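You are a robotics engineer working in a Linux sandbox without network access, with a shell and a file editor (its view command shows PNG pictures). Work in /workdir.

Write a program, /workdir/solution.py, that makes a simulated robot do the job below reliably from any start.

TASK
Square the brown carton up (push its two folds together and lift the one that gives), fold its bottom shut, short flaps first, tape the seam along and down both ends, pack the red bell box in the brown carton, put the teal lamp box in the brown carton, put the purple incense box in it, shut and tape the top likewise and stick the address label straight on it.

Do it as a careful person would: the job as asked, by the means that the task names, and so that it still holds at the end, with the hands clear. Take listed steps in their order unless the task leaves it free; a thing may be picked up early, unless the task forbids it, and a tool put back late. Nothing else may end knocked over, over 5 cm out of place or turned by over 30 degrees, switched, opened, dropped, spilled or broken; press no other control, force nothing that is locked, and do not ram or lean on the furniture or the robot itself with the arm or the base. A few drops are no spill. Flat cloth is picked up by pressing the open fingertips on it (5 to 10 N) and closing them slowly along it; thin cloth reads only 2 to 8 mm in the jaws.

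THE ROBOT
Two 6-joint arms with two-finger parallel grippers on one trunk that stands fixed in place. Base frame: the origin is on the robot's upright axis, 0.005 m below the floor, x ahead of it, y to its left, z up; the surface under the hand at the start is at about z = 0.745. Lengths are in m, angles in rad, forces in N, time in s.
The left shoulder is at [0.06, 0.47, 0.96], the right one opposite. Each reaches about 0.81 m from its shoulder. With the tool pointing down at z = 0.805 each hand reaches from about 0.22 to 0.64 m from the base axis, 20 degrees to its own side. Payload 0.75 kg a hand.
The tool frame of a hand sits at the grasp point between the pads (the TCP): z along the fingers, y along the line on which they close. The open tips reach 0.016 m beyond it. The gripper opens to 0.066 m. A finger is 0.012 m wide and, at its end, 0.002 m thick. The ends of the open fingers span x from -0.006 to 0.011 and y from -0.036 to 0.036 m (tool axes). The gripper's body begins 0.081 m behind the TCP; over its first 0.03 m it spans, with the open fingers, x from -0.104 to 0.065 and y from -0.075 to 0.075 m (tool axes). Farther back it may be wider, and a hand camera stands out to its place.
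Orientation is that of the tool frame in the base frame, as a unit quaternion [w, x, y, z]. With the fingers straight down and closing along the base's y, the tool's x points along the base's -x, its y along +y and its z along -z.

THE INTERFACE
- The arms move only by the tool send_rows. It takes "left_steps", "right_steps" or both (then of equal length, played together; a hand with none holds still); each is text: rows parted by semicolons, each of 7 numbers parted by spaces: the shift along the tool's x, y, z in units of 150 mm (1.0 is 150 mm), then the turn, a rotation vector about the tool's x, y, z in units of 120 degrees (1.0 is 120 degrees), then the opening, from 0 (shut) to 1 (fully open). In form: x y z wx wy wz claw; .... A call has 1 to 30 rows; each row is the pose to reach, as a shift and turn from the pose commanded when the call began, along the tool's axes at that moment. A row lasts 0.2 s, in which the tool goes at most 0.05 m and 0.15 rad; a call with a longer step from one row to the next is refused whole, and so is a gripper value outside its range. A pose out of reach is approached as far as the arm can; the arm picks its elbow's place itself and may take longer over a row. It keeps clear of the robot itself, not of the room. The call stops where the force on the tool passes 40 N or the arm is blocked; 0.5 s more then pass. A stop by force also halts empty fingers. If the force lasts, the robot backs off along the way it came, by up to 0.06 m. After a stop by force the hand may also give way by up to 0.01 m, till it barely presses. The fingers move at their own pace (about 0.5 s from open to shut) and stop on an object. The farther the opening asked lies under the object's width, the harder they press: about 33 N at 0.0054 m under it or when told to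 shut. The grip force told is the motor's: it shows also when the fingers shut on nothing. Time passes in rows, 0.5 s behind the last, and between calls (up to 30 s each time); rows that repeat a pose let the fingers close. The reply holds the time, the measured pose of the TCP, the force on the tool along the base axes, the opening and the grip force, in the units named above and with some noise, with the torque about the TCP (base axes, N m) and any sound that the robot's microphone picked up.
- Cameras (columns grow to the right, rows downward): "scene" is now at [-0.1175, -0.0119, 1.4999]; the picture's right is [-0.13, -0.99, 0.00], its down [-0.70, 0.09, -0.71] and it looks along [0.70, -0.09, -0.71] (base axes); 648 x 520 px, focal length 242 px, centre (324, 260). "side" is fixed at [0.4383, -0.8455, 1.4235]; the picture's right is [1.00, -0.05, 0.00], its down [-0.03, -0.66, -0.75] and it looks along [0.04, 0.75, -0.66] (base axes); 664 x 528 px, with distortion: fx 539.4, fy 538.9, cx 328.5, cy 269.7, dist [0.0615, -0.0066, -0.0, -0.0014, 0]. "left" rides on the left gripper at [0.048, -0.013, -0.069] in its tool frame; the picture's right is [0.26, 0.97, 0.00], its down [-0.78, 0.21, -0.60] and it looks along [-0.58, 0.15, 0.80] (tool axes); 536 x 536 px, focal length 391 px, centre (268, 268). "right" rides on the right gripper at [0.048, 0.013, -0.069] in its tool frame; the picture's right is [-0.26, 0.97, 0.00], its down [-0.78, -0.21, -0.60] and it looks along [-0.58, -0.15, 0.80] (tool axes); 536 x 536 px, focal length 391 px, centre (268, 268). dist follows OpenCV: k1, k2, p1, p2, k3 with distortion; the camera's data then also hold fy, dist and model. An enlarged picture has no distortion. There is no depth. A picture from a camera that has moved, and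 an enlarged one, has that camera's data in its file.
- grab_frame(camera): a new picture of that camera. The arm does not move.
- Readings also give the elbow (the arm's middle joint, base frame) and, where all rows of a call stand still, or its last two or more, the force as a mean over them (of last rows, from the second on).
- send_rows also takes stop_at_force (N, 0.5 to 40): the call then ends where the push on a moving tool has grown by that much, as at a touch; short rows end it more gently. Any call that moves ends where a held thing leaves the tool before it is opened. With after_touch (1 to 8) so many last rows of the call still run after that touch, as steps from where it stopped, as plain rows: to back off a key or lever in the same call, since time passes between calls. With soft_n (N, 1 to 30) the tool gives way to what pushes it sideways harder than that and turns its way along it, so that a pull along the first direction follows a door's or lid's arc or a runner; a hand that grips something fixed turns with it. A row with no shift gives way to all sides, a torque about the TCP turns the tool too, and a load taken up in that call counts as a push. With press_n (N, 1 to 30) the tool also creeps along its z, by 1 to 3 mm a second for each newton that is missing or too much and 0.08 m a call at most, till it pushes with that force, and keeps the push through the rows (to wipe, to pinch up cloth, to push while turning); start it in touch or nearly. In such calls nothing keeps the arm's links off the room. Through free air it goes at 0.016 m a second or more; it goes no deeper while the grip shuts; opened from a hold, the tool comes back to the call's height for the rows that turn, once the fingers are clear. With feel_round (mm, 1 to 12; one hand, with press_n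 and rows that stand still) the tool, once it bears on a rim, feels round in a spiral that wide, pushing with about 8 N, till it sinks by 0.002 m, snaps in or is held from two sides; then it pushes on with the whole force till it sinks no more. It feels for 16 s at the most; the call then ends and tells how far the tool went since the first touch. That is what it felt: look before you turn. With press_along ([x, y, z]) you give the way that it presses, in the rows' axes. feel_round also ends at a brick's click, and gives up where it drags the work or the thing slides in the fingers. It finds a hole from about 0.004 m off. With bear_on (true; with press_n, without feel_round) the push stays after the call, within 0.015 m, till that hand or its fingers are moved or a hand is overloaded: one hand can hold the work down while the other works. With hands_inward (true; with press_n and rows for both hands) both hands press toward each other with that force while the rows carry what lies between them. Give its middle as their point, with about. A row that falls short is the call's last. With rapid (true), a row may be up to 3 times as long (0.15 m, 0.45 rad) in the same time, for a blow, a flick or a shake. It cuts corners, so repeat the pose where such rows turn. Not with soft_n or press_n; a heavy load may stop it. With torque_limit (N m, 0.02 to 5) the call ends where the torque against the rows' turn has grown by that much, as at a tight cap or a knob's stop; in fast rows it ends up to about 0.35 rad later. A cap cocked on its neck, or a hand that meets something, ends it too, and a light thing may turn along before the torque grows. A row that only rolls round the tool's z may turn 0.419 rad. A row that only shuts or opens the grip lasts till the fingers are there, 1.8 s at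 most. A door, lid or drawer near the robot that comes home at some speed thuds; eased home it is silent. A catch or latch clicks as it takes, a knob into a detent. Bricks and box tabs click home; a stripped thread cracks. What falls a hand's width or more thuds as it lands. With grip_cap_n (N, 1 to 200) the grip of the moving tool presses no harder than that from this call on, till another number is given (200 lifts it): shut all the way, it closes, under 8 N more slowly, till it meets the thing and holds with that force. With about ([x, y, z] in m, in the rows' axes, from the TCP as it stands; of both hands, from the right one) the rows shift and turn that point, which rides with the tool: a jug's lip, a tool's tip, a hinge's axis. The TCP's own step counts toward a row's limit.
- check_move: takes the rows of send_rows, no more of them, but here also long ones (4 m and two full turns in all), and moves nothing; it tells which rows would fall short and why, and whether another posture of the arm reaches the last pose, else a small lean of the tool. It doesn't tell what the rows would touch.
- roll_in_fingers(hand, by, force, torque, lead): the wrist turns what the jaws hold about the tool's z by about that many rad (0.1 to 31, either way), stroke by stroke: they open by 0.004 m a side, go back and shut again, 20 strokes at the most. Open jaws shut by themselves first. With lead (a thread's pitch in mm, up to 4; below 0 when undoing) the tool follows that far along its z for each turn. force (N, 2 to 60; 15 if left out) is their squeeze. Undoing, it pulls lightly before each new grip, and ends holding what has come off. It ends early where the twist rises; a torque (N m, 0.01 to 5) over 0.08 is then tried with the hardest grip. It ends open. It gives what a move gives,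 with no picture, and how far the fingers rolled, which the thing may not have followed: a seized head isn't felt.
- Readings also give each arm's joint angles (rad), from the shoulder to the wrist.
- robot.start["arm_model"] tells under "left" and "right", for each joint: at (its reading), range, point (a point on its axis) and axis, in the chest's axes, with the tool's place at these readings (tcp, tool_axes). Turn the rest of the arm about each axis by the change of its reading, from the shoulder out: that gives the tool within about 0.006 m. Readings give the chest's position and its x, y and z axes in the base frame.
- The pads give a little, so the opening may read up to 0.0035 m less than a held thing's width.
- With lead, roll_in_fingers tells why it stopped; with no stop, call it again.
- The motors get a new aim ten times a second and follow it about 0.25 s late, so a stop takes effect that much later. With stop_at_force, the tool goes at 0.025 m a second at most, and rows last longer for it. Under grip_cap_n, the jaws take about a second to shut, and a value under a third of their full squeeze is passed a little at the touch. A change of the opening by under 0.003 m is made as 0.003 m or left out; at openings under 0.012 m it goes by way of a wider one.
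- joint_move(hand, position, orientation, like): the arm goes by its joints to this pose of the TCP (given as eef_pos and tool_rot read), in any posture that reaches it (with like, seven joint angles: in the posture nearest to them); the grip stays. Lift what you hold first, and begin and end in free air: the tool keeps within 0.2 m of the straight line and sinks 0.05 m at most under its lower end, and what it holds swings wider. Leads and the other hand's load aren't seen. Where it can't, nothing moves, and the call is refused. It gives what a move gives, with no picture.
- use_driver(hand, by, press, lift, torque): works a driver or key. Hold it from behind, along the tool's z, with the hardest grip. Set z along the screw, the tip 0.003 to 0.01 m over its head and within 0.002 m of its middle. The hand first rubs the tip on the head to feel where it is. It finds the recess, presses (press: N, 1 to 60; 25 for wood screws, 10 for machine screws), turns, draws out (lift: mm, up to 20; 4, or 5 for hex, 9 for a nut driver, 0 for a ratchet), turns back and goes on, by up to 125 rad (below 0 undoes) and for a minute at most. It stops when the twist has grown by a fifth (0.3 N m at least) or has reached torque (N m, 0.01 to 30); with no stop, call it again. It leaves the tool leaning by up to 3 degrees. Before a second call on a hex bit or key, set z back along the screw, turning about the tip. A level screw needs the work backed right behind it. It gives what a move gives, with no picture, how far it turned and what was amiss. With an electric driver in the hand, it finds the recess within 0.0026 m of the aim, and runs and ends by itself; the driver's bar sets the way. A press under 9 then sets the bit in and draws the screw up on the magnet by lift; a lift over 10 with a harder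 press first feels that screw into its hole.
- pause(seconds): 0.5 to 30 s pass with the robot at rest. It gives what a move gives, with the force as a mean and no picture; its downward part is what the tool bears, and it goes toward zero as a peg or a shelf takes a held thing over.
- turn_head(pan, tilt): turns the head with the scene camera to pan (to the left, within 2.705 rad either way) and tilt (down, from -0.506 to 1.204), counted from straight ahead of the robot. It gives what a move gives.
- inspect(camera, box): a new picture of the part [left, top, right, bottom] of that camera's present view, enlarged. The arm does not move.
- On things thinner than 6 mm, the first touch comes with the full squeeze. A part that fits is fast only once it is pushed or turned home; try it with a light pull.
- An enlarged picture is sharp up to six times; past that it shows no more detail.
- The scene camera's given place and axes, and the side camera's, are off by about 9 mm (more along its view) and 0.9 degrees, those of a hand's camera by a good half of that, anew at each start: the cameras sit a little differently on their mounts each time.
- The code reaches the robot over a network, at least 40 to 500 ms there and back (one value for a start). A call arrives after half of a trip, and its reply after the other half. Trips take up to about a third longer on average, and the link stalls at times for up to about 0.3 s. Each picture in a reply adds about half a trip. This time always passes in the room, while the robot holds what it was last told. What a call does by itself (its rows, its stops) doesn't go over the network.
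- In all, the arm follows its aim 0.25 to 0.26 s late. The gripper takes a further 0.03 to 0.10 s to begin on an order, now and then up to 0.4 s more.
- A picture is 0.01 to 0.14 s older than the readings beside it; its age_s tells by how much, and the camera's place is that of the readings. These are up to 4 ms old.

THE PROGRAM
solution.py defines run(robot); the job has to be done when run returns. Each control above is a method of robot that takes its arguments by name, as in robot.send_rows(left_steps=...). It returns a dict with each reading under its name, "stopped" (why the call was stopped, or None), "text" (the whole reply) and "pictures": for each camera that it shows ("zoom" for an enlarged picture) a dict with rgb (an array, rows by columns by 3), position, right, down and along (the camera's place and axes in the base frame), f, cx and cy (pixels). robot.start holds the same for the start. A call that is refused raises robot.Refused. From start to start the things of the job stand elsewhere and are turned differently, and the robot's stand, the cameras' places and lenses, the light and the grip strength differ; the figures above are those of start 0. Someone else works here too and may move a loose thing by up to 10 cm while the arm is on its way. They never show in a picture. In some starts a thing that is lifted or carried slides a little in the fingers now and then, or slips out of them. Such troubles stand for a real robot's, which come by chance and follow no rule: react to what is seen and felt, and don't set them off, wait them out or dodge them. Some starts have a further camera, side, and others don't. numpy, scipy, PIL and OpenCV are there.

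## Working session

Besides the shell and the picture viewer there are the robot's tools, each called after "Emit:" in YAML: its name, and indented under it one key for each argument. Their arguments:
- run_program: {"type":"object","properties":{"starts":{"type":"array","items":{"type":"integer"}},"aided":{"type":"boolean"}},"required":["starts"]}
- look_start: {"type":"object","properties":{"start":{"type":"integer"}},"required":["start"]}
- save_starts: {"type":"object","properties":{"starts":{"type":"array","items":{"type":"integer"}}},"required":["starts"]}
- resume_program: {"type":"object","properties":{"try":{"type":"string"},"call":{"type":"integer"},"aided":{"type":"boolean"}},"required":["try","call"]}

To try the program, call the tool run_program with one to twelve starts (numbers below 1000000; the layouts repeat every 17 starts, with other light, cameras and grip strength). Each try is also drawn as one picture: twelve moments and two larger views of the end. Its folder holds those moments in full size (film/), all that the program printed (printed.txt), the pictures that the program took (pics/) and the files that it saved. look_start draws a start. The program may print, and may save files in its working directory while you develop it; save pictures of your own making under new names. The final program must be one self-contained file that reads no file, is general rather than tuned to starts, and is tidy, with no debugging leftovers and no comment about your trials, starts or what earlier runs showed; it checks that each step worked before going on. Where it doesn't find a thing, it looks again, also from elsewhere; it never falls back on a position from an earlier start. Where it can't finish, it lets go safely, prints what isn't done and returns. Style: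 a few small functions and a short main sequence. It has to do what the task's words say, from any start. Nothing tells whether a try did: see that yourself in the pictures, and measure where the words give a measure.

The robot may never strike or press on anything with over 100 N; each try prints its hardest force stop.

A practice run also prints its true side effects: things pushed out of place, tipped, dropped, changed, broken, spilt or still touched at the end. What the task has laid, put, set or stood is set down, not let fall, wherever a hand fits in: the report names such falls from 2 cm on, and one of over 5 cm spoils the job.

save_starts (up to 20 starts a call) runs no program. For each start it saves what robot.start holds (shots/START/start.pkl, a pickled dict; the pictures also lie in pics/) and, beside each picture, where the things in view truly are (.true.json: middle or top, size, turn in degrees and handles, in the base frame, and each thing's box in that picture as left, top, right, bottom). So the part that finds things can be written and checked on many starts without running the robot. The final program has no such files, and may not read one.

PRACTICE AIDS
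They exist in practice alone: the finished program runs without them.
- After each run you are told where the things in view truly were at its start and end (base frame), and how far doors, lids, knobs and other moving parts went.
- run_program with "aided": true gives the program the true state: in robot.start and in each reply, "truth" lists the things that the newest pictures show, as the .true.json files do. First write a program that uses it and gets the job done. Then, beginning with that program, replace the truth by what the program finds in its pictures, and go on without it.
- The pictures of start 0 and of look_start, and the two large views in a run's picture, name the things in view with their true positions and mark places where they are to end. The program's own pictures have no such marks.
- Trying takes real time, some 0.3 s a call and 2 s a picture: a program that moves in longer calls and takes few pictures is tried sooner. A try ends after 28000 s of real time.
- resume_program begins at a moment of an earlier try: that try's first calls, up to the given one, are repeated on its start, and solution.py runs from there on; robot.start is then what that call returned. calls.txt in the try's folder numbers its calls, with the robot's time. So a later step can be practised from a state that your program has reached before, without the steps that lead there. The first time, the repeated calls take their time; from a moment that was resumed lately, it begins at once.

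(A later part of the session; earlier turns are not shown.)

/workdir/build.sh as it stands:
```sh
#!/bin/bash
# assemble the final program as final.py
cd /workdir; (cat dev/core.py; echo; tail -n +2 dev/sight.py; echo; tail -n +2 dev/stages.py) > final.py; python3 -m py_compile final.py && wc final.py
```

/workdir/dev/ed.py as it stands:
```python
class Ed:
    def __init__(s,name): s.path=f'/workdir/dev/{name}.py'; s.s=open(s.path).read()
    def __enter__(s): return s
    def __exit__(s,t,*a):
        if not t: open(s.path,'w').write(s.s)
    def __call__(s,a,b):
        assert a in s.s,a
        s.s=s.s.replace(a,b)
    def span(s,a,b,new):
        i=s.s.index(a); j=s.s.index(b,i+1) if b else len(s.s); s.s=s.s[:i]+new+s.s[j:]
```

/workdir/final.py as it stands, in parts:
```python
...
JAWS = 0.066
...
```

```bash
cd /workdir && python3 - <<'E'
import sys; sys.path.insert(0,'dev')
from ed import Ed
with Ed('stages') as e:
    e("(rise, side, pitch) and go","(rise, quarter turn, pitch) and go")
    e("(rise, side, pitch) = found","(rise, quarter, pitch) = found")
    e("side * (90 if length == width else 180))","quarter * (length == width))")
    e("rises, sides = ((0, 0.007), (0, 1)) if item.size[0] < JAWS else ([0], [0])","rises, quarters = ((0, 0.007), (0, 90)) if item.size[0] < JAWS else ([0], [0])")
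    e("itertools.product(rises, sides,","itertools.product(rises, quarters,")
E
timeout 560 python3 /tmp/w/mc.py 8 2>&1 | tail -1 | cut -c1-400; ./build.sh; diff final_v4.py final.py; sed -n 1,600p dev/stages.py
```

```text
[(('purp', 'L'), 10), (('purp', 'R0'), 29), (('red ', 'L'), 29), (('red ', 'R0'), 32), (('teal', 'L'), 33), (('teal', 'R0'), 27)]
 1646  9944 80219 final.py
1500a1501,1505
>     def take(double, ways):
>         hand = getattr(double, arm.name)
>         double.room = 0.009 + 3 * clearance(*hand.balls(hand.posture(ways[1:])[None]), body.work).min()
>         double.visit(hand, ways)
> 
1502c1507
<         grasp = body.choose(lambda double, grasp: double.visit(getattr(double, arm.name), plan(found, grasp)), grasps, 0.009)
---
>         grasp = body.choose(lambda double, grasp: take(double, plan(found, grasp)), grasps, 0.009)
1553a1559,1570
> def pack_item(body, item):
>     """Pass an item from hand to hand into the carton, and again if it gets out of the right hand's reach."""
>     middle, axes, half = body.blocks.pop(item)
>     rises, quarters = ((0, 0.007), (0, 90)) if item.size[0] < JAWS else ([0], [0])
>     for guess in (Place(middle - half[2] * Z, axes), relay_place(body), relay_place(body)):
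>         body.insist(body.left, pass_on, item, guess, list(itertools.product(rises, quarters, (60, 68, 64, 55, 50, 42, 35))))
>         with suppress(Failed):
>             return body.insist(body.right, put_in, item)
>         body.withdraw(body.right)
>     raise Failed(f"the {item.name} does not get into the carton")
> 
> 
1556,1560c1573
<         middle, axes, half = body.blocks.pop(item)
<         rises, quarters = ((0, 0.007), (0, 90)) if item.size[0] < JAWS else ((0,), (0,))
<         grasps = list(itertools.product(rises, quarters, (60, 68, 64, 55, 50, 42, 35)))
<         body.insist(body.left, pass_on, item, Place(middle - half[2] * Z, axes), grasps)
<         body.insist(body.right, put_in, item)
---
>         pack_item(body, item)
from sight import *

# ---------------------------------------------------------------- the table

def find_item(body, item, guess, reach=0.11):
    """An item's place and height."""
    heights = [(height,) for height in dict.fromkeys(item.size[::-1]) if height < 0.1]
    return body.find(item.name, partial(item_shape, item), guess, reach, 45 if item.size[0] == item.size[1] else 75, heights, item.hue)


def find_gun(body, guess):
    return body.find("tape gun", gun_shape, guess, 0.11, 30)


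def find_lying(body, guess, angles):
    body.mat, angle = body.find("lying carton", partial(lying_shape, lower=body.lower), guess, 0.1, 12, [(angle,) for angle in angles])
    body.angle = max(angle, 2)
    body.work = lying_shape(body.mat, body.angle, body.lower)
    return body.mat, body.angle


def find_standing(body, guess, upper, angles=(90,)):
    body.top, body.angle = body.find("standing carton", partial(carton_shape, upper=upper, lower=body.lower), guess, 0.03, 9,
                                     [(angle,) for angle in angles])
    body.work = carton_shape(body.top, body.angle, upper, body.lower)
    return body.top


def find_folding(body, guess):
    def shape(top, near, far):
        return carton_shape(top, body.angle, (near, None, far, None), body.lower)

    body.top, *folds = body.find("standing carton", shape, guess, 0.03, 9, [(40, 46), (33, 46), (52, 52), (90, 90)])
    body.work = shape(body.top, *folds)
    return body.top


def approach(find, found, hover):
    """Bring the hands over a thing, and again if it has been moved meanwhile. Gives the thing and what hover chose."""
    for _ in range(4):
        chosen = hover(*found)
        before, found = found[0], find(found[0])
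        if norm(found[0].p - before.p) < 0.008 and norm(found[0].u - before.u) < 0.07:
            return found, chosen
    raise Failed("a thing does not stay where it is")


def survey(body):
    """Try the grips' strength, find the things on the table, and calibrate the arms and cameras on the flat carton."""
    body.blocks["table"] = BASE.block((0.2, -1, 0), (1.2, 1, 0.86))
    for arm in body.arms:
        body.open(arm, 0)
        body.park(arm)
        body.open(arm, 1)
    lamp, _ = find_item(body, ITEMS[1], Place(np.array([0.5, 0.05, 0.745 + BOARD]), rot(Z, -90)), 0.25)
    board, = body.find("order board", board_shape, lamp.shifted(-0.05, -0.044, -BOARD), 0.05, 12, free=(0, 1, 2, 5))
    mat, = body.find("flat carton", flat_shape, board.shifted(0.275, -0.035), 0.11, 30, free=(0, 1, 2, 5))
    body.blocks["beyond"] = board.block((0.1, 0.36, 0), (0.7, 0.6, 0.35))
    body.mat, body.angle, body.lower = calibrate(body, mat), 2, OPEN
    find_order(body, Place(np.r_[board.p[:2], body.mat.p[2]], board.R))
    body.gun, = find_gun(body, body.board.shifted(body.mat.within(board).p[0] + 0.43, -0.11, BOARD + 0.028, 90))
    body.blocks.update(table=body.board.block((-0.5, -0.2, -0.5), (1, 0.6, -0.011)), **gun_blocks(body.gun))
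    body.work = flat_shape(body.mat)


def find_order(body, guess):
    """Find the order board with the label feeder and the items on it."""
    body.forget("feeder", *ITEMS)
    body.board, = body.find("order board", board_shape, guess, 0.05, 6)
    body.blocks.update(board=board_shape(body.board)[0], feeder=body.board.block((-0.06, -0.155, 0), (0.06, -0.011, 0.087)))
    for item in ITEMS:
        body.blocks[item], = item_shape(item, *find_item(body, item, body.board.shifted(0, 0.08, BOARD)))


def gun_blocks(gun):
    return {"gun": gun.block((-0.06, -0.045, -0.04), (0.247, 0.025, 0.029)), "roll": gun.block((0.078, 0, -0.04), (0.184, 0.08, 0.029))}


def has_room(body, top, angle=90):
    """Whether the carton would stand on the table between the two boards."""
    corners = np.array([top.at(u + v * np.cos(np.radians(angle)), v) for u in (-END, END) for v in (-SIDE, SIDE)])
    u, v, _ = ((corners - body.board.p) @ body.board.R).T
    return 0.108 < u.min() and u.max() < body.gun.within(body.board).p[0] - 0.112 and v.min() > -0.22 and corners[:, 0].min() > 0.2


def spots(body, height):
    """Places for the standing carton's opening, slantwise before the robot, where both hands reach round it best."""
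    for u, v, heading in sorted(itertools.product((0.27, 0.295, 0.32), (-0.09, -0.065, -0.04, -0.01), (-68, -64, -72, -60, -76)),
                                key=lambda spot: spot[0] + abs(spot[1] + 0.06) + abs(spot[2] + 67) / 200):
        spot = Place(body.board.at(u, v, height), rot(Z, heading))
        if has_room(body, spot):
            yield spot


# ---------------------------------------------------------------- squaring and turning the carton

def slide_flat(body, goal):
    """Both hands press their fingertips on the flat carton and slide it to a goal."""
    def pressing(mat, height, force, pull=0):
        return [tips(mat.at(u, 0, top + height), R, 0.2, SLOW, pull * unit(goal.at(u, 0) - body.mat.at(u, 0, 0.003)) - force * Z)
                for u, top, R in [(-0.07, 0.006, aimed(rot(Z, -65) @ X, 58)), (0.19, 0.011, aimed(-goal.u, 85))]]

    for _ in range(3):
        if norm(goal.p - body.mat.p) > 0.005 or norm(goal.u - body.mat.u) > 0.03:
            ways = [pressing(body.mat, 0.05, 0), pressing(body.mat, 0, 6), pressing(goal, 0, 6, 3), pressing(goal, 0.05, 0)]
            body.enter_both(ways)
            body.together(ways)
            find_lying(body, goal, [2, body.angle])
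    body.check(norm(goal.at(0.29, 0) - body.mat.at(0.29, 0)) < 0.02, "the flat carton does not slide")


def at_folds(mat, stance, angle, force=0.0, gap=0.0):
    """The left hand stands on the table, a corner of its rear fingertip level with the low fold's crease. The right leads the other."""
    (_, travel, least_lean, last_tilt), fresh = stance, np.interp(angle, (12, 36), (1, 0))
    lean, tilt = max(least_lean, np.interp(angle, (5, 25, 45), (16, 38, 54))), last_tilt + fresh * (15 - last_tilt)
    back = max(0.001, 0.041 + (CARD - 0.0515 * np.cos(np.radians(angle))) / np.sin(np.radians(angle)))
    crease = mat.at(np.interp(angle, (8, 45), (0, travel)) + max(0, back - 0.04) - LONG, -0.02, CARD)
    corner = crease + 2 * LONG * mat.u + rot(mat.v, -angle) @ (2 * WIDE * mat.u - CARD * Z)
    below = rot(mat.v, -max(angle, 100)) @ mat.u * np.interp(angle, (20, 80, 110), (0.004, 0.007, 0.02))
    stop = rot(mat.v, -lean) @ rot(mat.u, tilt) @ frame(-Z, -mat.u) @ rot(Z, 12 * fresh)
    brace = np.interp(force, (5, 30), (0, 30)) * mat.u - min(0.3 * force, 3) * Z
    return (tips(crease - (back + 0.45 * gap) * mat.u - 0.0015 * Z, stop, 1, 0.004, brace, finger=1),
            tips(corner - below + (0.0045 + gap) * mat.u, aimed(-mat.u, 90), 0.7, 0.004, -force * mat.u))


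def push_open(body, stance, force):
    """Push the folds together and lead the one that gives up and over, since the card springs half way back."""
    def hover(mat, angle):
        for arm, *ways in list(zip(body.arms, *[at_folds(mat, stance, later, 0, 0.01) for later in np.linspace(angle, 55, 5)]))[::-1]:
            body.enter(arm, [ways[0].moved(0.04 * Z), *ways])

    def lead(*angles):
        """How much farther apart than they should the fingers are afterwards."""
        forces = np.interp(angles, (0, 2, 4, 8, 20, 36, 60), (5, 0.8 * force, force, force, 0.85 * force, 10, 3))
        body.together(at_folds(mat, stance, max(later, angle), push) for later, push in zip(angles, forces))
        passed.extend(angles)
        return (body.right.lag - body.left.lag) @ mat.u

    slide_flat(body, stance[0])
    (mat, angle), _ = approach(lambda guess: find_lying(body, guess, [body.angle]), (body.mat, body.angle), hover)
    body.together([at_folds(mat, stance, angle, 0, 0.01)])
    mat, passed = mat.shifted(body.left.lag @ mat.u - 0.0045, 0), []
    for angles in [(0, 2, 4, 8), (14,), (20,), (28,), (36,)]:
        apart = lead(*angles)
        if apart > 0.013:
            body.together([at_folds(mat, stance, max(angle, 2), 2) for angle in passed[::-1]] + [at_folds(mat, stance, 5, 0, 0.01)])
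        if abs(apart) > 0.013:
            break
    else:
        lead(*range(45, 130, 7))
        body.wait(12)
        body.go(body.right, *[body.right.goal.moved(u * mat.u + 0.04 * Z, SLOW) for u in (0.08, 0.16)])


def flat_places(body):
    """Places near by where the flat carton can rise: off the tape roll, and with room for a hand before the platform."""
    for mat in (body.mat, Place(body.mat.p, body.board.R)):
        free = min(mat.shifted(LONG + 2 * WIDE, v).within(body.gun).p[1] - gap for v, gap in [(-0.137, 0.1), (0, 0.127), (0.137, 0.1)])
        for shift in dict.fromkeys(np.minimum([0, 0.01, 0.02, 0.03, 0.045, 0.07, 0.1, -0.02, -0.04, -0.06], free)):
            yield mat.shifted(shift, max(0, *[0.19 - mat.at(shift + u, v)[0] for u, v in [(-0.1, -0.137), (0.05, -0.19), (0.33, -0.137)]]))


def square(body):
    for force in (15, 19, 15, 19, 23, 23):
        with suppress(Failed):
            body.best(partial(push_open, force=force), itertools.product(flat_places(body), (0.1, 0.08, 0.06), (16, 23), (0, 15, -15)))
        body.together([[arm.goal.moved(0.08 * Z - 0.004 * arm.side * body.mat.u, STEADY) for arm in body.arms]])
        body.park(body.left)
        body.park(body.right)
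        find_lying(body, body.mat.shifted(0.07, 0), (80, 2, 15, 25, 40, 55, 65, 72, 88))
        if body.angle > 55:
            return
    raise Failed("the carton does not open")


def stand_up(body, plan):
    """Pinch the lying carton's upper wall over its flap, and stand the carton on its far end."""
    (goal, offset, sidle), arm, lying = plan, body.right, mouth(body.mat, body.angle)

    def on_wall(top, grip, sidle=min(sidle, 0), pitch=0):
        return tips(top.at(offset, WIDE * np.sin(np.radians(body.angle)) + CARD / 2, -0.009),
                    rot(top.u, -pitch) @ rot(top.v, -sidle) @ frame(-top.R[:, 2], -top.v), grip, SLOW)

    ahead, near, stood = on_wall(lying, 1, sidle, 8), on_wall(lying, 1, min(sidle, 14), 8), on_wall(goal, 0)
    lifted, over = on_wall(lying, 0).moved(0.04 * Z, SLOW), stood.moved(0.03 * Z, STEADY)
    middle = Way(*[part[0] for part in between(lifted, over, 2)[:2]], 0).moved(0.07 * Z, STEADY)
    ways = [ahead.moved(-0.12 * ahead.R[:, 2]), near.moved(-0.03 * near.R[:, 2], STEADY), on_wall(lying, 1), lifted,
            middle, over, stood, Way(stood.p - 0.115 * stood.R[:, 2] - 0.015 * goal.v, rot(goal.u, 15) @ stood.R, 1, STEADY)]
    body.visit(arm, ways)
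    body.work = carton_shape(goal, body.angle, OPEN, body.lower)
    body.park(arm)
    find_standing(body, goal, OPEN, body.angle + np.array([0, -6, 6, 12]))


def stand_at(body, goal):
    """Stand the carton up by a grasp to which the hand comes between the short flaps."""
    find_lying(body, body.mat, body.angle + np.array([0, -6, 6, -16, -28]))
    if body.angle < 55:
        square(body)
    grasps = itertools.product((14, 28, 38, -8, -15), (0, 0.025, 0.05, -0.025, -0.05, 0.075))
    body.best(stand_up, [(goal, offset, sidle) for sidle, offset in grasps if abs(offset - 0.0016 * sidle) < 0.08], 0.009)


def shear(body, spot, peak=150):
    """Pull the long flaps past each other and back, so that the standing carton rests square at a spot."""
    def on_flaps(top, angle, grip, height=0.0):
        far = WIDE * rot(Z, angle) @ X + [-0.07, CARD / 2, 0]
        return [tips(top.at(*arm.side * far[:2], FLAP - 0.016 + height), aimed(arm.side * top.u, 46 - 4 * arm.side), grip, SLOW) for arm in body.arms]

    def skewed(angles):
        return [on_flaps(spot.shifted(-WIDE * np.cos(np.radians(angle)), 0), angle, 0) for angle in angles]

    there = [on_flaps(body.top, body.angle, 0.5, 0.045), on_flaps(body.top, body.angle, 0.5), *skewed(np.linspace(90, peak, 7))]
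    body.enter_both(there)
    body.together(there)
    body.wait(10)
    body.together([*skewed(np.linspace(peak, 90, 7)), on_flaps(spot, 90, 0.4, 0.05)])
    find_standing(body, spot, OPEN, (90, 84, 96))


def set_square(body):
    """Stand the opened carton bottom up where both hands can work on it, with square corners."""
    def stand_by(body, spot):
        goals = [spot.shifted(shift, 0) for shift in (-0.02, -0.01, 0, 0.01, 0.02, 0.03)]
        stand_at(body, next((goal for goal in goals if has_room(body, goal, body.angle)), goals[-1]))

    def work_at(double, spot):
        double.spot = spot
        stand_by(double, spot)
        shear(double, spot)
        seal(double)

    spot = body.spot = body.choose(work_at, spots(body, 2 * HALF + FLAP))
    body.insist(body.right, stand_by, spot)
    for attempt in range(3):
        shear(body, spot, np.clip(135 + 1.5 * (90 - body.angle) + 10 * attempt, 0, 155) if body.angle < 88 else 88)
        if abs(body.angle - 89.5) < 2.5:
            return
    raise Failed("the carton does not stay square")


def push_home(body, arm, touch):
    """Push the carton to the spot where both hands can work on it."""
    body.visit(arm, [touch(body.top, 0.02), touch(body.top, 0.005), touch(body.spot, 0.001), touch(body.spot, 0.04)])


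def push_along(body):
    """Push the carton home by the end that stands out."""
    def at_end(top, gap):
        inward = rot(Z, body.angle - 90) @ top.u * arm.side
        return tips(top.at(-arm.side * (END + gap), 0, -0.014 if body.lower == SHUT else -0.05), aimed(inward, 38), 1, SLOW)
< truncated lines 285-307 >
....angle, body.lower, body.work = mat, 90, SHUT, lying_shape(mat, 90, SHUT)
    body.park(body.left)


def turn_upright(body):
    """Turn the carton over and stand it to the right of the spot where it will be shut."""
    def work_at(double, spot):
        double.top, double.lower, double.spot = spot.shifted(ASIDE, 0), SHUT, spot
        double.park(double.right)
        for step in (pack, seal, stick_label):
            step(double)

    def turn_by(body, mat):
        tip_over(body, mat)
        body.insist(body.right, stand_at, body.spot.shifted(ASIDE, 0))

    find_order(body, body.board)
    body.spot = body.choose(work_at, (spot for spot in spots(body, 2 * HALF + CARD / 2) if has_room(body, spot.shifted(ASIDE, 0))))
    body.best(turn_by, [body.board.shifted(u, v, 0, yaw) for v, u, yaw in itertools.product((0, -0.04, 0.04), (0.32, 0.28), (10, 0, 20))])


# ---------------------------------------------------------------- flaps

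def fold_short(body, top):
    """Push both short flaps down against each other. The left hand stays on its flap."""
    ways = {}
    for arm in body.arms:
        inward = arm.side * top.u
        ways[arm] = [tips(top.at(-arm.side * END, 0, -0.004) + rot(arm.side * top.v, angle) @ (radius * Z - gap * inward),
                          aimed(inward, pitch), 1, SLOW)
                     for angle, radius, gap, pitch in [(0, 0.075, 0.03, 40), (0, 0.068, 0.004, 40), (20, 0.068, 0.004, 45),
                                                       (45, 0.066, 0.004, 50), (70, 0.062, 0.004, 55), (98, 0.052, 0.004, 60)]]
        body.enter(arm, ways[arm])
    body.move(ways)
    body.wait(5)
    aside = tips(top.at(-0.077, -0.04, -0.008), aimed(top.u, 47), 0, SLOW, -4 * Z)
    body.go(body.left, body.left.goal.moved(0.045 * Z - 0.02 * top.u, SLOW), aside.moved(0.045 * Z - 0.018 * top.u, STEADY), aside)
    body.go(body.right, body.right.goal.moved(0.05 * Z + 0.02 * top.u, STEADY))


def overbend(body, top):
    """Squeeze the right short flap against its wall, so that it springs back no farther than level."""
    arm, astride = body.right, tips(top.at(0.1125, 0.035, -0.039), rot(top.u, 20) @ frame(-Z, -top.u), 0.8, SLOW)
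    body.go(arm, astride.moved(0.1 * Z), astride)
    body.open(arm, 0.36)
    body.wait(10)
    body.go(arm, astride.moved(0.09 * Z, SLOW), astride.moved(0.13 * Z + 0.08 * top.u))


def fold_long(body, top, arm, pitch, angle):
    """Pinch the near (left hand) or far (right hand) long flap by its end and fold it."""
    def on_flap(angle, grip, out=0.099):
        fold = rot(-arm.side * top.u, angle)
        return tips(top.at(-arm.side * out, -arm.side * SIDE) + fold @ (0.06 * Z), fold @ aimed(arm.side * top.u, pitch), grip, SLOW)

    body.visit(arm, [on_flap(0, 0.5, 0.15), on_flap(0, 0.5), *[on_flap(part, 0) for part in np.linspace(0, angle, 5)]])
    body.check(arm.width > 0.0012, "a long flap is not in the hand")
    return on_flap


def askew(arm, wrist):
    """A place's u, turned out of line with the forearm if need be, since a straight wrist cannot be steered."""
    bend = np.degrees(np.cross(unit((wrist.p - arm.shoulder) * [1, 1, 0]), wrist.u)[2])
    return rot(Z, np.copysign(max(0, 9 - abs(bend)), bend)) @ wrist.u


def hold_shut(body):
    """The open left hand comes down with one finger on each long flap, and again if it has shifted the carton."""
    def at_far_wall(top, gap):
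        return tips(top.at(-0.07, SIDE + 0.004 + gap, -0.014), aimed(rot(Z, -12) @ top.u, 45), 0, SLOW)

    for _ in range(4):
        top = find_folding(body, body.top)
        if top.shifted(-END, 0).within(body.spot).p[1] > 0.015:
            push_home(body, body.left, at_far_wall)
            top = find_folding(body, body.spot)
        along = askew(body.left, top.shifted(-0.26, 0))
        ways = [tips(top.at(-0.065, v, height), aimed(along, pitch), 1, pace, -force * Z) for v, height, pitch, pace, force in
                [(-0.004, 0.08, 30, SLOW, 0), (-0.002, 0.04, 30, 0.003, 5), (0, 0.006, 24, 0.002, 10)]]
        body.visit(body.left, ways)
        if body.left.lag[2] < 0.004:
            return find_standing(body, top, FOLDED)
        body.go(body.left, ways[0])
    raise Failed("the flaps do not lie flat")


def fold_flaps(body):
    """Fold the short flaps. Then crease the long ones in turn, each hand steadying the carton for the other."""
    left, right = body.arms
    fold_short(body, body.top)
    overbend(body, body.top)
    top = find_standing(body, body.top, (0, None, 0, None))
    on_far = body.best(lambda body, pitch: fold_long(body, top, body.right, pitch, 80), (34, 28, 40, 45))
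    body.work = carton_shape(top, 90, (0, 90, 80, 90), body.lower)
    body.go(left, left.goal.moved(0.04 * Z - 0.06 * top.u, STEADY))
    on_near = fold_long(body, top, left, 20, 36)
    body.together([(on_near(36, 0), on_far(45, 0)), (on_near(73, 0), on_far(45, 0))])
    body.wait(15)
    body.together([(on_near(43, 0), on_far(47, 0)), (on_near(43, 0.4, 0.15), on_far(47, 0.4, 0.16))])


# ---------------------------------------------------------------- tape

WALL, TWISTS = END + ROLLER_RADIUS, (0, 6, -6, 12, -12)
GUN_BALLS = np.array([[-0.045, 0, 0, 0.02], [0.02, 0, 0, 0.02], [0.17, -0.015, 0, 0.034], [0.21, -0.02, 0, 0.034]]
                     + [[*ROLL + 0.022 * rot(Z, angle) @ X, 0.032] for angle in range(0, 360, 60)])


def carry(arm, gun):
    """Note how the gun sits in the tool's axes."""
    arm.gun, arm.weight = gun, 4.0
    arm.load = np.column_stack([gun.p + GUN_BALLS[:, :3] @ gun.R.T, GUN_BALLS[:, 3]])


def held_gun(droop):
    R = rot(Y, -droop) @ np.diag([1.0, -1, -1])
    return Place(np.array([0.003, 0, 0.013]) - R @ [0.038, 0, -0.013], R)


def slid(arm):
    """How far the gun has slid forward in the jaws."""
    return 0.038 - (np.array([0.003, 0, 0.013]) - arm.gun.p) @ arm.gun.u


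def on_handle(gun, twist, grip):
    return tips(gun.at(0.038, 0, -0.018), rot(Z, twist) @ aimed(-gun.u, 90), grip, SLOW)


def lift_gun(body):
    def lift(body, gun, twist):
        arm, grasp = body.right, on_handle(gun, twist, 0.8)
        body.enter(arm, [grasp.moved(0.06 * Z), grasp])
        body.forget("gun", "roll")
        body.go(arm, grasp, grasp._replace(grip=0))
        carry(arm, held_gun(0))
        body.go(arm, arm.goal.moved(0.06 * Z, SLOW), arm.goal.moved(0.2 * Z, STEADY))
        carry(arm, held_gun(25))

    def hover(gun):
        body.blocks.update(gun_blocks(gun))
        twist = body.choose(lambda double, twist: lift(double, gun, twist), TWISTS)
        body.enter(body.right, [on_handle(gun, twist, 0.8).moved(height * Z) for height in (0.06, 0)])
        return twist

    (gun,), twist = approach(partial(find_gun, body), [body.gun], hover)
    if norm(gun.p - body.gun.p) > 0.03:
        body.gun = gun
    lift(body, gun, twist)


def show_gun(body, pitch=-22):
    body.enter(body.right, [tips(np.r_[body.top.at(0.25, 0)[:2], 1.15], aimed(body.top.v, pitch), 0)])


def take_gun(body):
    """Take the gun by its handle and let it swing in a light grip till it hangs nose down."""
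    arm = body.right
    body.insist(arm, lift_gun)
    show_gun(body, -33)
    for squeeze in (26, 20, 15, 12, 9.5, 200):
        body.send({arm: [arm.aim] * 4}, grip_cap_n=squeeze)
    carry(arm, held_gun(-14))


def find_held_gun(body):
    arm = body.right
    show_gun(body)
    body.check(arm.width > 0.012, "the tape gun is not in the hand")
    side, = body.find("tape gun in the hand", lambda side: gun_shape(side.turned(X, -90)), (arm.pose @ arm.gun).turned(X, 90), 0.02, 20)
    carry(arm, side.turned(X, -90).within(arm.pose))
    body.check(abs(slid(arm)) < 0.012, "the tape gun has slid in the hand")
    arm.held = arm.width / JAWS


def pried(arm):
    """By how many degrees a wall twists the gun, which shows in how far it pries the jaws apart."""
    return np.interp(arm.width - arm.held * JAWS, (0, 0.003, 0.01), (0, 10.5, 28))


def swung_gun(arm, swing):
    return arm.gun.shifted(0.038, 0, 0, -pried(arm) * np.trunc(swing / 60)).shifted(-0.038, 0)


def rolling(body, tilt, u, height, swing, pace, push=(0, 0)):
    """The roller in the seam's plane, with the gun's nose swung toward the carton's right end, where it strays in a weak grip."""
    top, gun = body.top, swung_gun(body.right, swing)
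    stray = np.interp(body.right.strength, (21, 29), (0.012, -0.002)) * (swing > 50)
    R = rot(top.u, -tilt) @ rot(top.v, -swing) @ frame(-top.v, top.u) @ gun.R.T
    return Way(top.at(u, -stray, height + CARD / 2) - R @ gun.at(*ROLLER), R, 0, pace, push[0] * top.u + push[1] * Z)


def roll(body, *rows, tilt=0):
    """Lead the roller, and count how often tape is heard to come off the roll."""
    before = body.heard.count("rip")
    body.go(body.right, *[rolling(body, tilt, *row) for row in rows])
    return body.heard.count("rip") - before if body.robot else np.inf


def tape_right_half(body, tilt):
    """Press the roller on the right end till the tape takes, which may shift the carton, and roll up and on to the middle."""
    arm, swing = body.right, -66 if body.lower == SHUT else -72
    roll(body, (0.22, 0.04, -20, FAST), (WALL + 0.02, -0.04, swing, STEADY), (WALL + 0.002, -0.04, swing, SLOW), tilt=tilt)
    for force in np.array([7.5, 10, 14]) * np.interp(arm.strength, (21, 31), (0.72, 1)):
        if roll(body, (WALL, -0.04, swing, SLOW, (-force, 0)), tilt=tilt) or body.heard:
            break
    for _ in range(2):
        if roll(body, (WALL, -0.002, -74, 0.0025, (-force - 0.5, 0)), tilt=tilt):
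            break
    body.top = body.top.shifted(min(0, (arm.pose @ swung_gun(arm, swing)).shifted(*ROLLER).within(body.top).p[0] - WALL), 0)
    roll(body, (WALL, 0.012, -73, 0.0025, (-4, 0)), (WALL + 0.005, 0.036, -60, SLOW), tilt=tilt)
    rips = len(body.heard) + roll(body, (0.11, 0.026, -2, STEADY))
    return rips >= 2 and roll(body, *[(u, ROLLER_RADIUS, -2, 0.0025, (0, -9)) for u in (0.11, 0)]) >= 4


def tape_left_end(body, stance):
    """The left hand presses on the far flap while the roller bites into the left end till the tape takes, and goes down."""
    (tilt, u, yaw, pitch), top = stance, body.top
    press = tips(top.at(u, 0.066, 0.004), aimed(rot(Z, -yaw) @ top.u, pitch) @ rot(Z, -30), 0, SLOW, -17 * Z)
    roll(body, (-END, 0.024, 0, SLOW))
    roll(body, (-WALL, 0.026, 35, STEADY), (-WALL - 0.008, 0.008, 56, STEADY), tilt=tilt)
    body.visit(body.left, [press.moved(0.03 * Z + 0.01 * (top.v - top.u)), press])
    body.ease(body.left)
    bite, stuck = 0.003, 0
    for depth in (0.007, 0.035):
        whole, bite = "snap" not in body.heard, bite + 0.002
        for _ in range(18):
            twist = pried(body.right)
            rips = roll(body, (bite - WALL, min(0.0006 * twist, 0.011) - depth, 67 + 150 * bite + min(0.7 * twist, 7), 0.002), tilt=tilt)
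            if rips or twist > 25:
                break
            bite += 0.003 if pried(body.right) < 2.5 else 0.001
        stuck += whole and rips > 0
    roll(body, (-WALL - 0.004, -depth, 66, 0.002), tilt=tilt)
    return stuck == 2


def tear_off(body):
    """The stretched arm cannot lift the gun: its wrist tears the tape and swings the weight inward, before shoulder and elbow follow."""
    arm = body.right
    turns = [(0, 0, 0, 0, 0), (30, 0, 0, 0, 0), (30, -45, 0, 0, -1), (30, -60, -8, -2, 4), (20, -60, -8, -7, 4),
             (10, -60, -8, -15, 6), (5, -45, -4, -28, 8), (0, -30, 0, -27, 20)]
    tilt, yaw, *joints = np.radians(np.vstack([np.linspace(a, b, 13) for a, b in zip(turns, turns[1:])])).T
    wrist = arm.chain(arm.target + np.transpose(joints) @ np.eye(6)[:3])[4]
    R = turn(np.outer(yaw, Z)) @ turn(np.outer(tilt, body.top.u)) @ arm.goal.R
    body.turn_joints(arm, np.clip(arm.angles(wrist + HAND * R[..., 2], R, arm.target), LOWEST + 0.04, HIGHEST - 0.04))
    roll(body, (0.1, 0.13, 0, STEADY))


def lift_left(body, *shift):
    body.go(body.left, body.left.goal.moved(body.top.R @ shift))
    body.park(body.left)


def tape_left_half(body):
    lift_left(body, -0.03, 0, 0.04)
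    rips = sum(roll(body, (u + 0.0035 * pried(body.right), ROLLER_RADIUS, -2, 0.0025, (0, -9))) for u in (-0.08, -0.106))
    stance = body.choose(tape_left_end, itertools.product((0, -6, 6, -12, 12), (-0.07, -0.085), (35, 43, 27), (38, 30)))
    try:
        return tape_left_end(body, stance) and rips >= 4
    finally:
        lift_left(body, -0.01, 0.01, 0.03)
        tear_off(body)


def lay_tape(body):
    """Lay one unbroken strip up the right end, along the seam and down the left end, while the left hand holds the flaps."""
    with suppress(Failed):
        find_held_gun(body)
        find_standing(body, body.top, FOLDED)
        body.heard = []
        if body.best(tape_right_half, (0, 4, 8, 12), 0.002) and tape_left_half(body):
            return True
    with suppress(Failed):
        body.go(body.right, body.right.goal.moved(0.06 * Z, STEADY))
    show_gun(body)
    lift_left(body, 0, 0, 0.07)
    return False


def lower_gun(body, twist):
    """The gun may hang straight down in the jaws, so the hand swings its nose forward before that touches down."""
    arm, grasp = body.right, on_handle(body.gun.shifted(0.005 - slid(body.right), 0), twist, 0)
    swung, hanging = Way(grasp.p + 0.05 * body.gun.u, rot(body.gun.v, -40) @ grasp.R, 0), arm.load
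    ways = [grasp.moved(0.24 * Z), swung.moved(0.22 * Z), swung.moved(0.13 * Z, STEADY), grasp.moved(0.06 * Z, STEADY)]
    carry(arm, held_gun(25))
    arm.load = np.vstack([hanging, arm.load])
    body.enter(arm, [*ways, grasp])
    arm.load = np.zeros((0, 4))
    body.go(arm, *ways, grasp.moved(0.003 * Z, SLOW))
    arm.weight = 0.0
    body.go(arm, grasp._replace(grip=0.8).moved(0.1 * Z, STEADY))


def return_gun(body):
    """Lay the gun back on its board, and draw it into its place if it has come down beside it."""
    def draw(body, twist):
        grasp, home = on_handle(gun, twist, 0.8), on_handle(body.gun, twist, 0.8)
        body.visit(body.right, [grasp.moved(0.1 * Z), grasp, home._replace(grip=0), home.moved(0.1 * Z, STEADY)])

    body.best(lower_gun, TWISTS)
    gun, = find_gun(body, body.gun)
    if max(norm(gun.at(u, 0) - body.gun.at(u, 0)) for u in (0, 0.2)) > 0.025:
        body.best(draw, TWISTS)
        gun, = find_gun(body, body.gun)
    body.blocks.update(gun_blocks(gun))


def tape(body):
    """Tape the folded flaps. Where a strip fails, push the carton back to its spot and begin again with a fresh grasp."""
    for _ in range(5):
        hold_shut(body)
        take_gun(body)
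        taped = lay_tape(body)
        return_gun(body)
        if taped:
            return find_standing(body, body.top, FOLDED)
        if abs(find_folding(body, body.top).within(body.spot).p[0]) > 0.015 and body.rehearse(push_along) > 0:
            push_along(body)
            body.top = body.spot
    raise Failed("the tape does not take")


def seal(body):
    fold_flaps(body)
    tape(body)
```

```bash
cd /workdir && ./build.sh && cp final.py solution.py && cp final.py final_v5.py
```

```text
 1646  9944 80219 final.py
```

Emit:
run_program:
  starts: [126,127,128,129,130,131,132,133,134,135,136,137]
  aided: false

```text
start 126: the program ran to its end; ended at 992 s after 292 calls; force stops 0; side effects: none; picture: runs/126_start126/film.png
truly, at the start (base frame, m): brown carton middle [0.455, -0.114, 0.747], turned -80.0 degrees; red bell box middle [0.517, 0.196, 0.794], turned -81.0 degrees; brown carton inside top [0.411, -0.122, 0.833], turned -80.0 degrees; teal lamp box middle [0.533, 0.098, 0.787], turned -81.0 degrees; purple incense box middle [0.609, 0.161, 0.775], turned -81.0 degrees; address label middle [0.387, 0.125, 0.832], turned -81.0 degrees; brown carton left bottom flap middle [0.36, -0.095, 0.754], turned to 0.0 degrees (shut 90.0, open 0.0); brown carton front bottom flap middle [0.362, -0.131, 0.747], turned to 0.0 degrees (shut 90.0, open 0.0); brown carton left wall middle [0.448, -0.079, 0.754], turned to 2.0 degrees (shut 90.0, open 0.0); brown carton back bottom flap middle [0.393, -0.298, 0.756], turned to 0.0 degrees (shut 90.0, open 0.0); brown carton left top flap middle [0.537, -0.063, 0.754], turned to 0.0 degrees (shut 90.0, open 0.0); label feeder middle [0.413, 0.129, 0.794], turned -81.0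 degrees; brown carton front top flap middle [0.547, -0.096, 0.747], turned to 0.0 degrees (shut 90.0, open 0.0); brown carton back wall middle [0.486, -0.281, 0.756], turned to 178.0 degrees (shut 90.0, open 0.0); brown carton back top flap middle [0.578, -0.264, 0.756], turned to 0.0 degrees (shut 90.0, open 0.0); order board middle [0.481, 0.14, 0.751], turned -81.0 degrees
truly, at the end (base frame, m): brown carton middle [0.347, -0.165, 0.881], turned -73.0 degrees; red bell box middle [0.517, 0.196, 0.794], turned -81.0 degrees; brown carton inside top [0.43, -0.139, 0.926], turned -73.0 degrees; teal lamp box middle [0.533, 0.098, 0.787], turned -81.0 degrees; purple incense box middle [0.609, 0.161, 0.775], turned -81.0 degrees; address label middle [0.387, 0.125, 0.832], turned -81.0 degrees; brown carton front bottom flap middle [0.389, -0.152, 0.932], turned to 90.2 degrees (shut 90.0, open 0.0); brown carton back bottom flap middle [0.473, -0.13, 0.932], turned to 90.3 degrees (shut 90.0, open 0.0); brown carton back wall middle [0.514, -0.117, 0.881], turned to 91.6 degrees (shut 90.0, open 0.0); brown carton left bottom flap middle [0.406, -0.066, 0.928], turned to 90.0 degrees (shut 90.0, open 0.0); red tape gun middle [0.566, -0.555, 0.786], turned 5.0 degrees; brown carton front top flap middle [0.348, -0.164, 0.788], turned to 1.0 degrees (shut 90.0, open 0.0); label feeder middle [0.413, 0.129, 0.794], turned -81.0 degrees
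truly, parts that move: brown carton left bottom flap turns from 90 (shut) to 0 (open) degrees: 0 at the start, 0 to 106.4 on the way, 90 at the end; brown carton front bottom flap turns from 90 (shut) to 0 (open) degrees: 0 at the start, -0.4 to 90.3 on the way, 90.2 at the end; brown carton left wall turns from 90 (shut) to 0 (open) degrees: 2 at the start, 2 to 135 on the way, 88.4 at the end; brown carton back bottom flap turns from 90 (shut) to 0 (open) degrees: 0 at the start, -0.5 to 90.3 on the way, 90.3 at the end; brown carton left top flap turns from 90 (shut) to 0 (open) degrees: 0 at the start, 0 to 0 on the way, 0 at the end; brown carton front top flap turns from 90 (shut) to 0 (open) degrees: 0 at the start, -0.1 to 1.3 on the way, 1 at the end; brown carton back wall turns from 90 (shut) to 0 (open) degrees: 178 at the start, 45 to 178 on the way, 91.6 at the end; brown carton back top flap turns from 90 (shut) to 0 (open) degrees: 0 at the start, 0 to 2.8 on the way, 0.3 at the end
Stopped: there is no place where the arms can work. Not done: turn it over, pack the three boxes, shut and tape its top, stick the label on.

start 127: the program ran to its end; ended at 953 s after 283 calls; force stops 0; side effects: none; picture: runs/126_start127/film.png
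truly, at the start (base frame, m): brown carton middle [0.443, -0.138, 0.736], turned -86.0 degrees; red bell box middle [0.488, 0.18, 0.783], turned -86.0 degrees; brown carton inside top [0.399, -0.141, 0.822], turned -86.0 degrees; teal lamp box middle [0.494, 0.081, 0.776], turned -86.0 degrees; purple incense box middle [0.576, 0.136, 0.764], turned -86.0 degrees; address label middle [0.351, 0.121, 0.821], turned -86.0 degrees; brown carton left bottom flap middle [0.351, -0.109, 0.742], turned to 0.0 degrees (shut 90.0, open 0.0); brown carton front bottom flap middle [0.35, -0.144, 0.736], turned to 0.0 degrees (shut 90.0, open 0.0); brown carton left wall middle [0.441, -0.103, 0.742], turned to 2.0 degrees (shut 90.0, open 0.0); brown carton back bottom flap middle [0.361, -0.314, 0.745], turned to 0.0 degrees (shut 90.0, open 0.0); brown carton back wall middle [0.454, -0.308, 0.745], turned to 178.0 degrees (shut 90.0, open 0.0); brown carton right bottom flap middle [0.367, -0.349, 0.739], turned to -0.0 degrees (shut 90.0, open 0.0); brown carton left top flap middle [0.531, -0.097, 0.742], turned to 0.0 degrees (shut 90.0, open 0.0); brown carton front top flap middle [0.537, -0.132, 0.736], turned to 0.0 degrees (shut 90.0, open 0.0); label feeder middle [0.377, 0.123, 0.783], turned -86.0 degrees; brown carton right wall middle [0.457, -0.343, 0.739], turned to 2.0 degrees (shut 90.0, open 0.0)
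truly, at the end (base frame, m): brown carton middle [0.313, -0.164, 0.87], turned -72.0 degrees; red bell box middle [0.488, 0.18, 0.783], turned -86.0 degrees; brown carton inside top [0.396, -0.137, 0.915], turned -72.0 degrees; teal lamp box middle [0.494, 0.081, 0.776], turned -86.0 degrees; purple incense box middle [0.576, 0.136, 0.764], turned -86.0 degrees; address label middle [0.351, 0.121, 0.821], turned -86.0 degrees; brown carton right bottom flap middle [0.422, -0.215, 0.916], turned to 90.9 degrees (shut 90.0, open 0.0); brown carton right wall middle [0.434, -0.256, 0.87], turned to 87.8 degrees (shut 90.0, open 0.0); brown carton back bottom flap middle [0.439, -0.13, 0.921], turned to 90.3 degrees (shut 90.0, open 0.0); brown carton front bottom flap middle [0.354, -0.151, 0.921], turned to 90.2 degrees (shut 90.0, open 0.0); brown carton back wall middle [0.48, -0.116, 0.87], turned to 92.2 degrees (shut 90.0, open 0.0); brown carton right top flap middle [0.434, -0.256, 0.78], turned to 0.0 degrees (shut 90.0, open 0.0); brown carton left bottom flap middle [0.371, -0.066, 0.917], turned to 90.0 degrees (shut 90.0, open 0.0); red tape gun middle [0.463, -0.566, 0.775], turned 4.0 degrees
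truly, parts that move: brown carton left bottom flap turns from 90 (shut) to 0 (open) degrees: 0 at the start, 0 to 107.7 on the way, 90 at the end; brown carton front bottom flap turns from 90 (shut) to 0 (open) degrees: 0 at the start, 0 to 90.3 on the way, 90.2 at the end; brown carton left wall turns from 90 (shut) to 0 (open) degrees: 2 at the start, 2 to 135 on the way, 87.8 at the end; brown carton back bottom flap turns from 90 (shut) to 0 (open) degrees: 0 at the start, -0.2 to 90.3 on the way, 90.3 at the end; brown carton back wall turns from 90 (shut) to 0 (open) degrees: 178 at the start, 45 to 178 on the way, 92.2 at the end; brown carton right bottom flap turns from 90 (shut) to 0 (open) degrees: -0 at the start, -0 to 149.5 on the way, 90.9 at the end; brown carton left top flap turns from 90 (shut) to 0 (open) degrees: 0 at the start, 0 to 0 on the way, 0 at the end; brown carton front top flap turns from 90 (shut) to 0 (open) degrees: 0 at the start, -0.5 to 1.6 on the way, 0.4 at the end
Stopped: there is no place where the arms can work. Not done: turn it over, pack the three boxes, shut and tape its top, stick the label on.

start 128: the program ran to its end; ended at 1002 s after 282 calls; force stops 0; side effects: none; picture: runs/126_start128/film.png
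truly, at the start (base frame, m): brown carton middle [0.419, -0.1, 0.741], turned -97.0 degrees; red bell box middle [0.601, 0.188, 0.788], turned -102.0 degrees; brown carton inside top [0.375, -0.094, 0.827], turned -97.0 degrees; teal lamp box middle [0.58, 0.09, 0.781], turned -102.0 degrees; purple incense box middle [0.674, 0.121, 0.769], turned -102.0 degrees; address label middle [0.454, 0.169, 0.826], turned -102.0 degrees; brown carton front bottom flap middle [0.326, -0.088, 0.741], turned to 0.0 degrees (shut 90.0, open 0.0); brown carton left bottom flap middle [0.334, -0.053, 0.747], turned to 0.0 degrees (shut 90.0, open 0.0); brown carton back bottom flap middle [0.304, -0.256, 0.75], turned to 0.0 degrees (shut 90.0, open 0.0); brown carton left wall middle [0.424, -0.065, 0.747], turned to 2.0 degrees (shut 90.0, open 0.0); brown carton back wall middle [0.397, -0.268, 0.75], turned to 178.0 degrees (shut 90.0, open 0.0); brown carton front top flap middle [0.512, -0.112, 0.741], turned to 0.0 degrees (shut 90.0, open 0.0); brown carton left top flap middle [0.513, -0.076, 0.747], turned to 0.0 degrees (shut 90.0, open 0.0); brown carton back top flap middle [0.49, -0.28, 0.75], turned to 0.0 degrees (shut 90.0, open 0.0); label feeder middle [0.479, 0.163, 0.788], turned -102.0 degrees
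truly, at the end (base frame, m): brown carton middle [0.338, -0.15, 0.875], turned -69.0 degrees; red bell box middle [0.601, 0.188, 0.788], turned -102.0 degrees; brown carton inside top [0.419, -0.119, 0.92], turned -69.0 degrees; teal lamp box middle [0.58, 0.09, 0.781], turned -102.0 degrees; purple incense box middle [0.674, 0.121, 0.769], turned -102.0 degrees; address label middle [0.454, 0.169, 0.826], turned -102.0 degrees; brown carton front bottom flap middle [0.378, -0.135, 0.926], turned to 90.2 degrees (shut 90.0, open 0.0); brown carton back bottom flap middle [0.462, -0.11, 0.926], turned to 90.3 degrees (shut 90.0, open 0.0); brown carton back wall middle [0.502, -0.094, 0.875], turned to 92.1 degrees (shut 90.0, open 0.0); brown carton left bottom flap middle [0.39, -0.049, 0.922], turned to 90.0 degrees (shut 90.0, open 0.0); red tape gun middle [0.355, -0.56, 0.78], turned 2.0 degrees; label feeder middle [0.479, 0.163, 0.788], turned -102.0 degrees
truly, parts that move: brown carton front bottom flap turns from 90 (shut) to 0 (open) degrees: 0 at the start, -0.5 to 90.3 on the way, 90.2 at the end; brown carton left bottom flap turns from 90 (shut) to 0 (open) degrees: 0 at the start, 0 to 108 on the way, 90 at the end; brown carton back bottom flap turns from 90 (shut) to 0 (open) degrees: 0 at the start, -0.9 to 90.3 on the way, 90.3 at the end; brown carton left wall turns from 90 (shut) to 0 (open) degrees: 2 at the start, 2 to 135 on the way, 87.9 at the end; brown carton back wall turns from 90 (shut) to 0 (open) degrees: 178 at the start, 45 to 178 on the way, 92.1 at the end; brown carton front top flap turns from 90 (shut) to 0 (open) degrees: 0 at the start, 0 to 2.8 on the way, 0.9 at the end; brown carton left top flap turns from 90 (shut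) to 0 (open) degrees: 0 at the start, -1.3 to 0 on the way, -1.2 at the end; brown carton back top flap turns from 90 (shut) to 0 (open) degrees: 0 at the start, 0 to 6.5 on the way, 0.3 at the end
Stopped: there is no place where the arms can work. Not done: turn it over, pack the three boxes, shut and tape its top, stick the label on.

start 129: the program ran to its end; ended at 1052 s after 312 calls; force stops 14, the hardest at 54 N; side effects: none; picture: runs/126_start129/film.png
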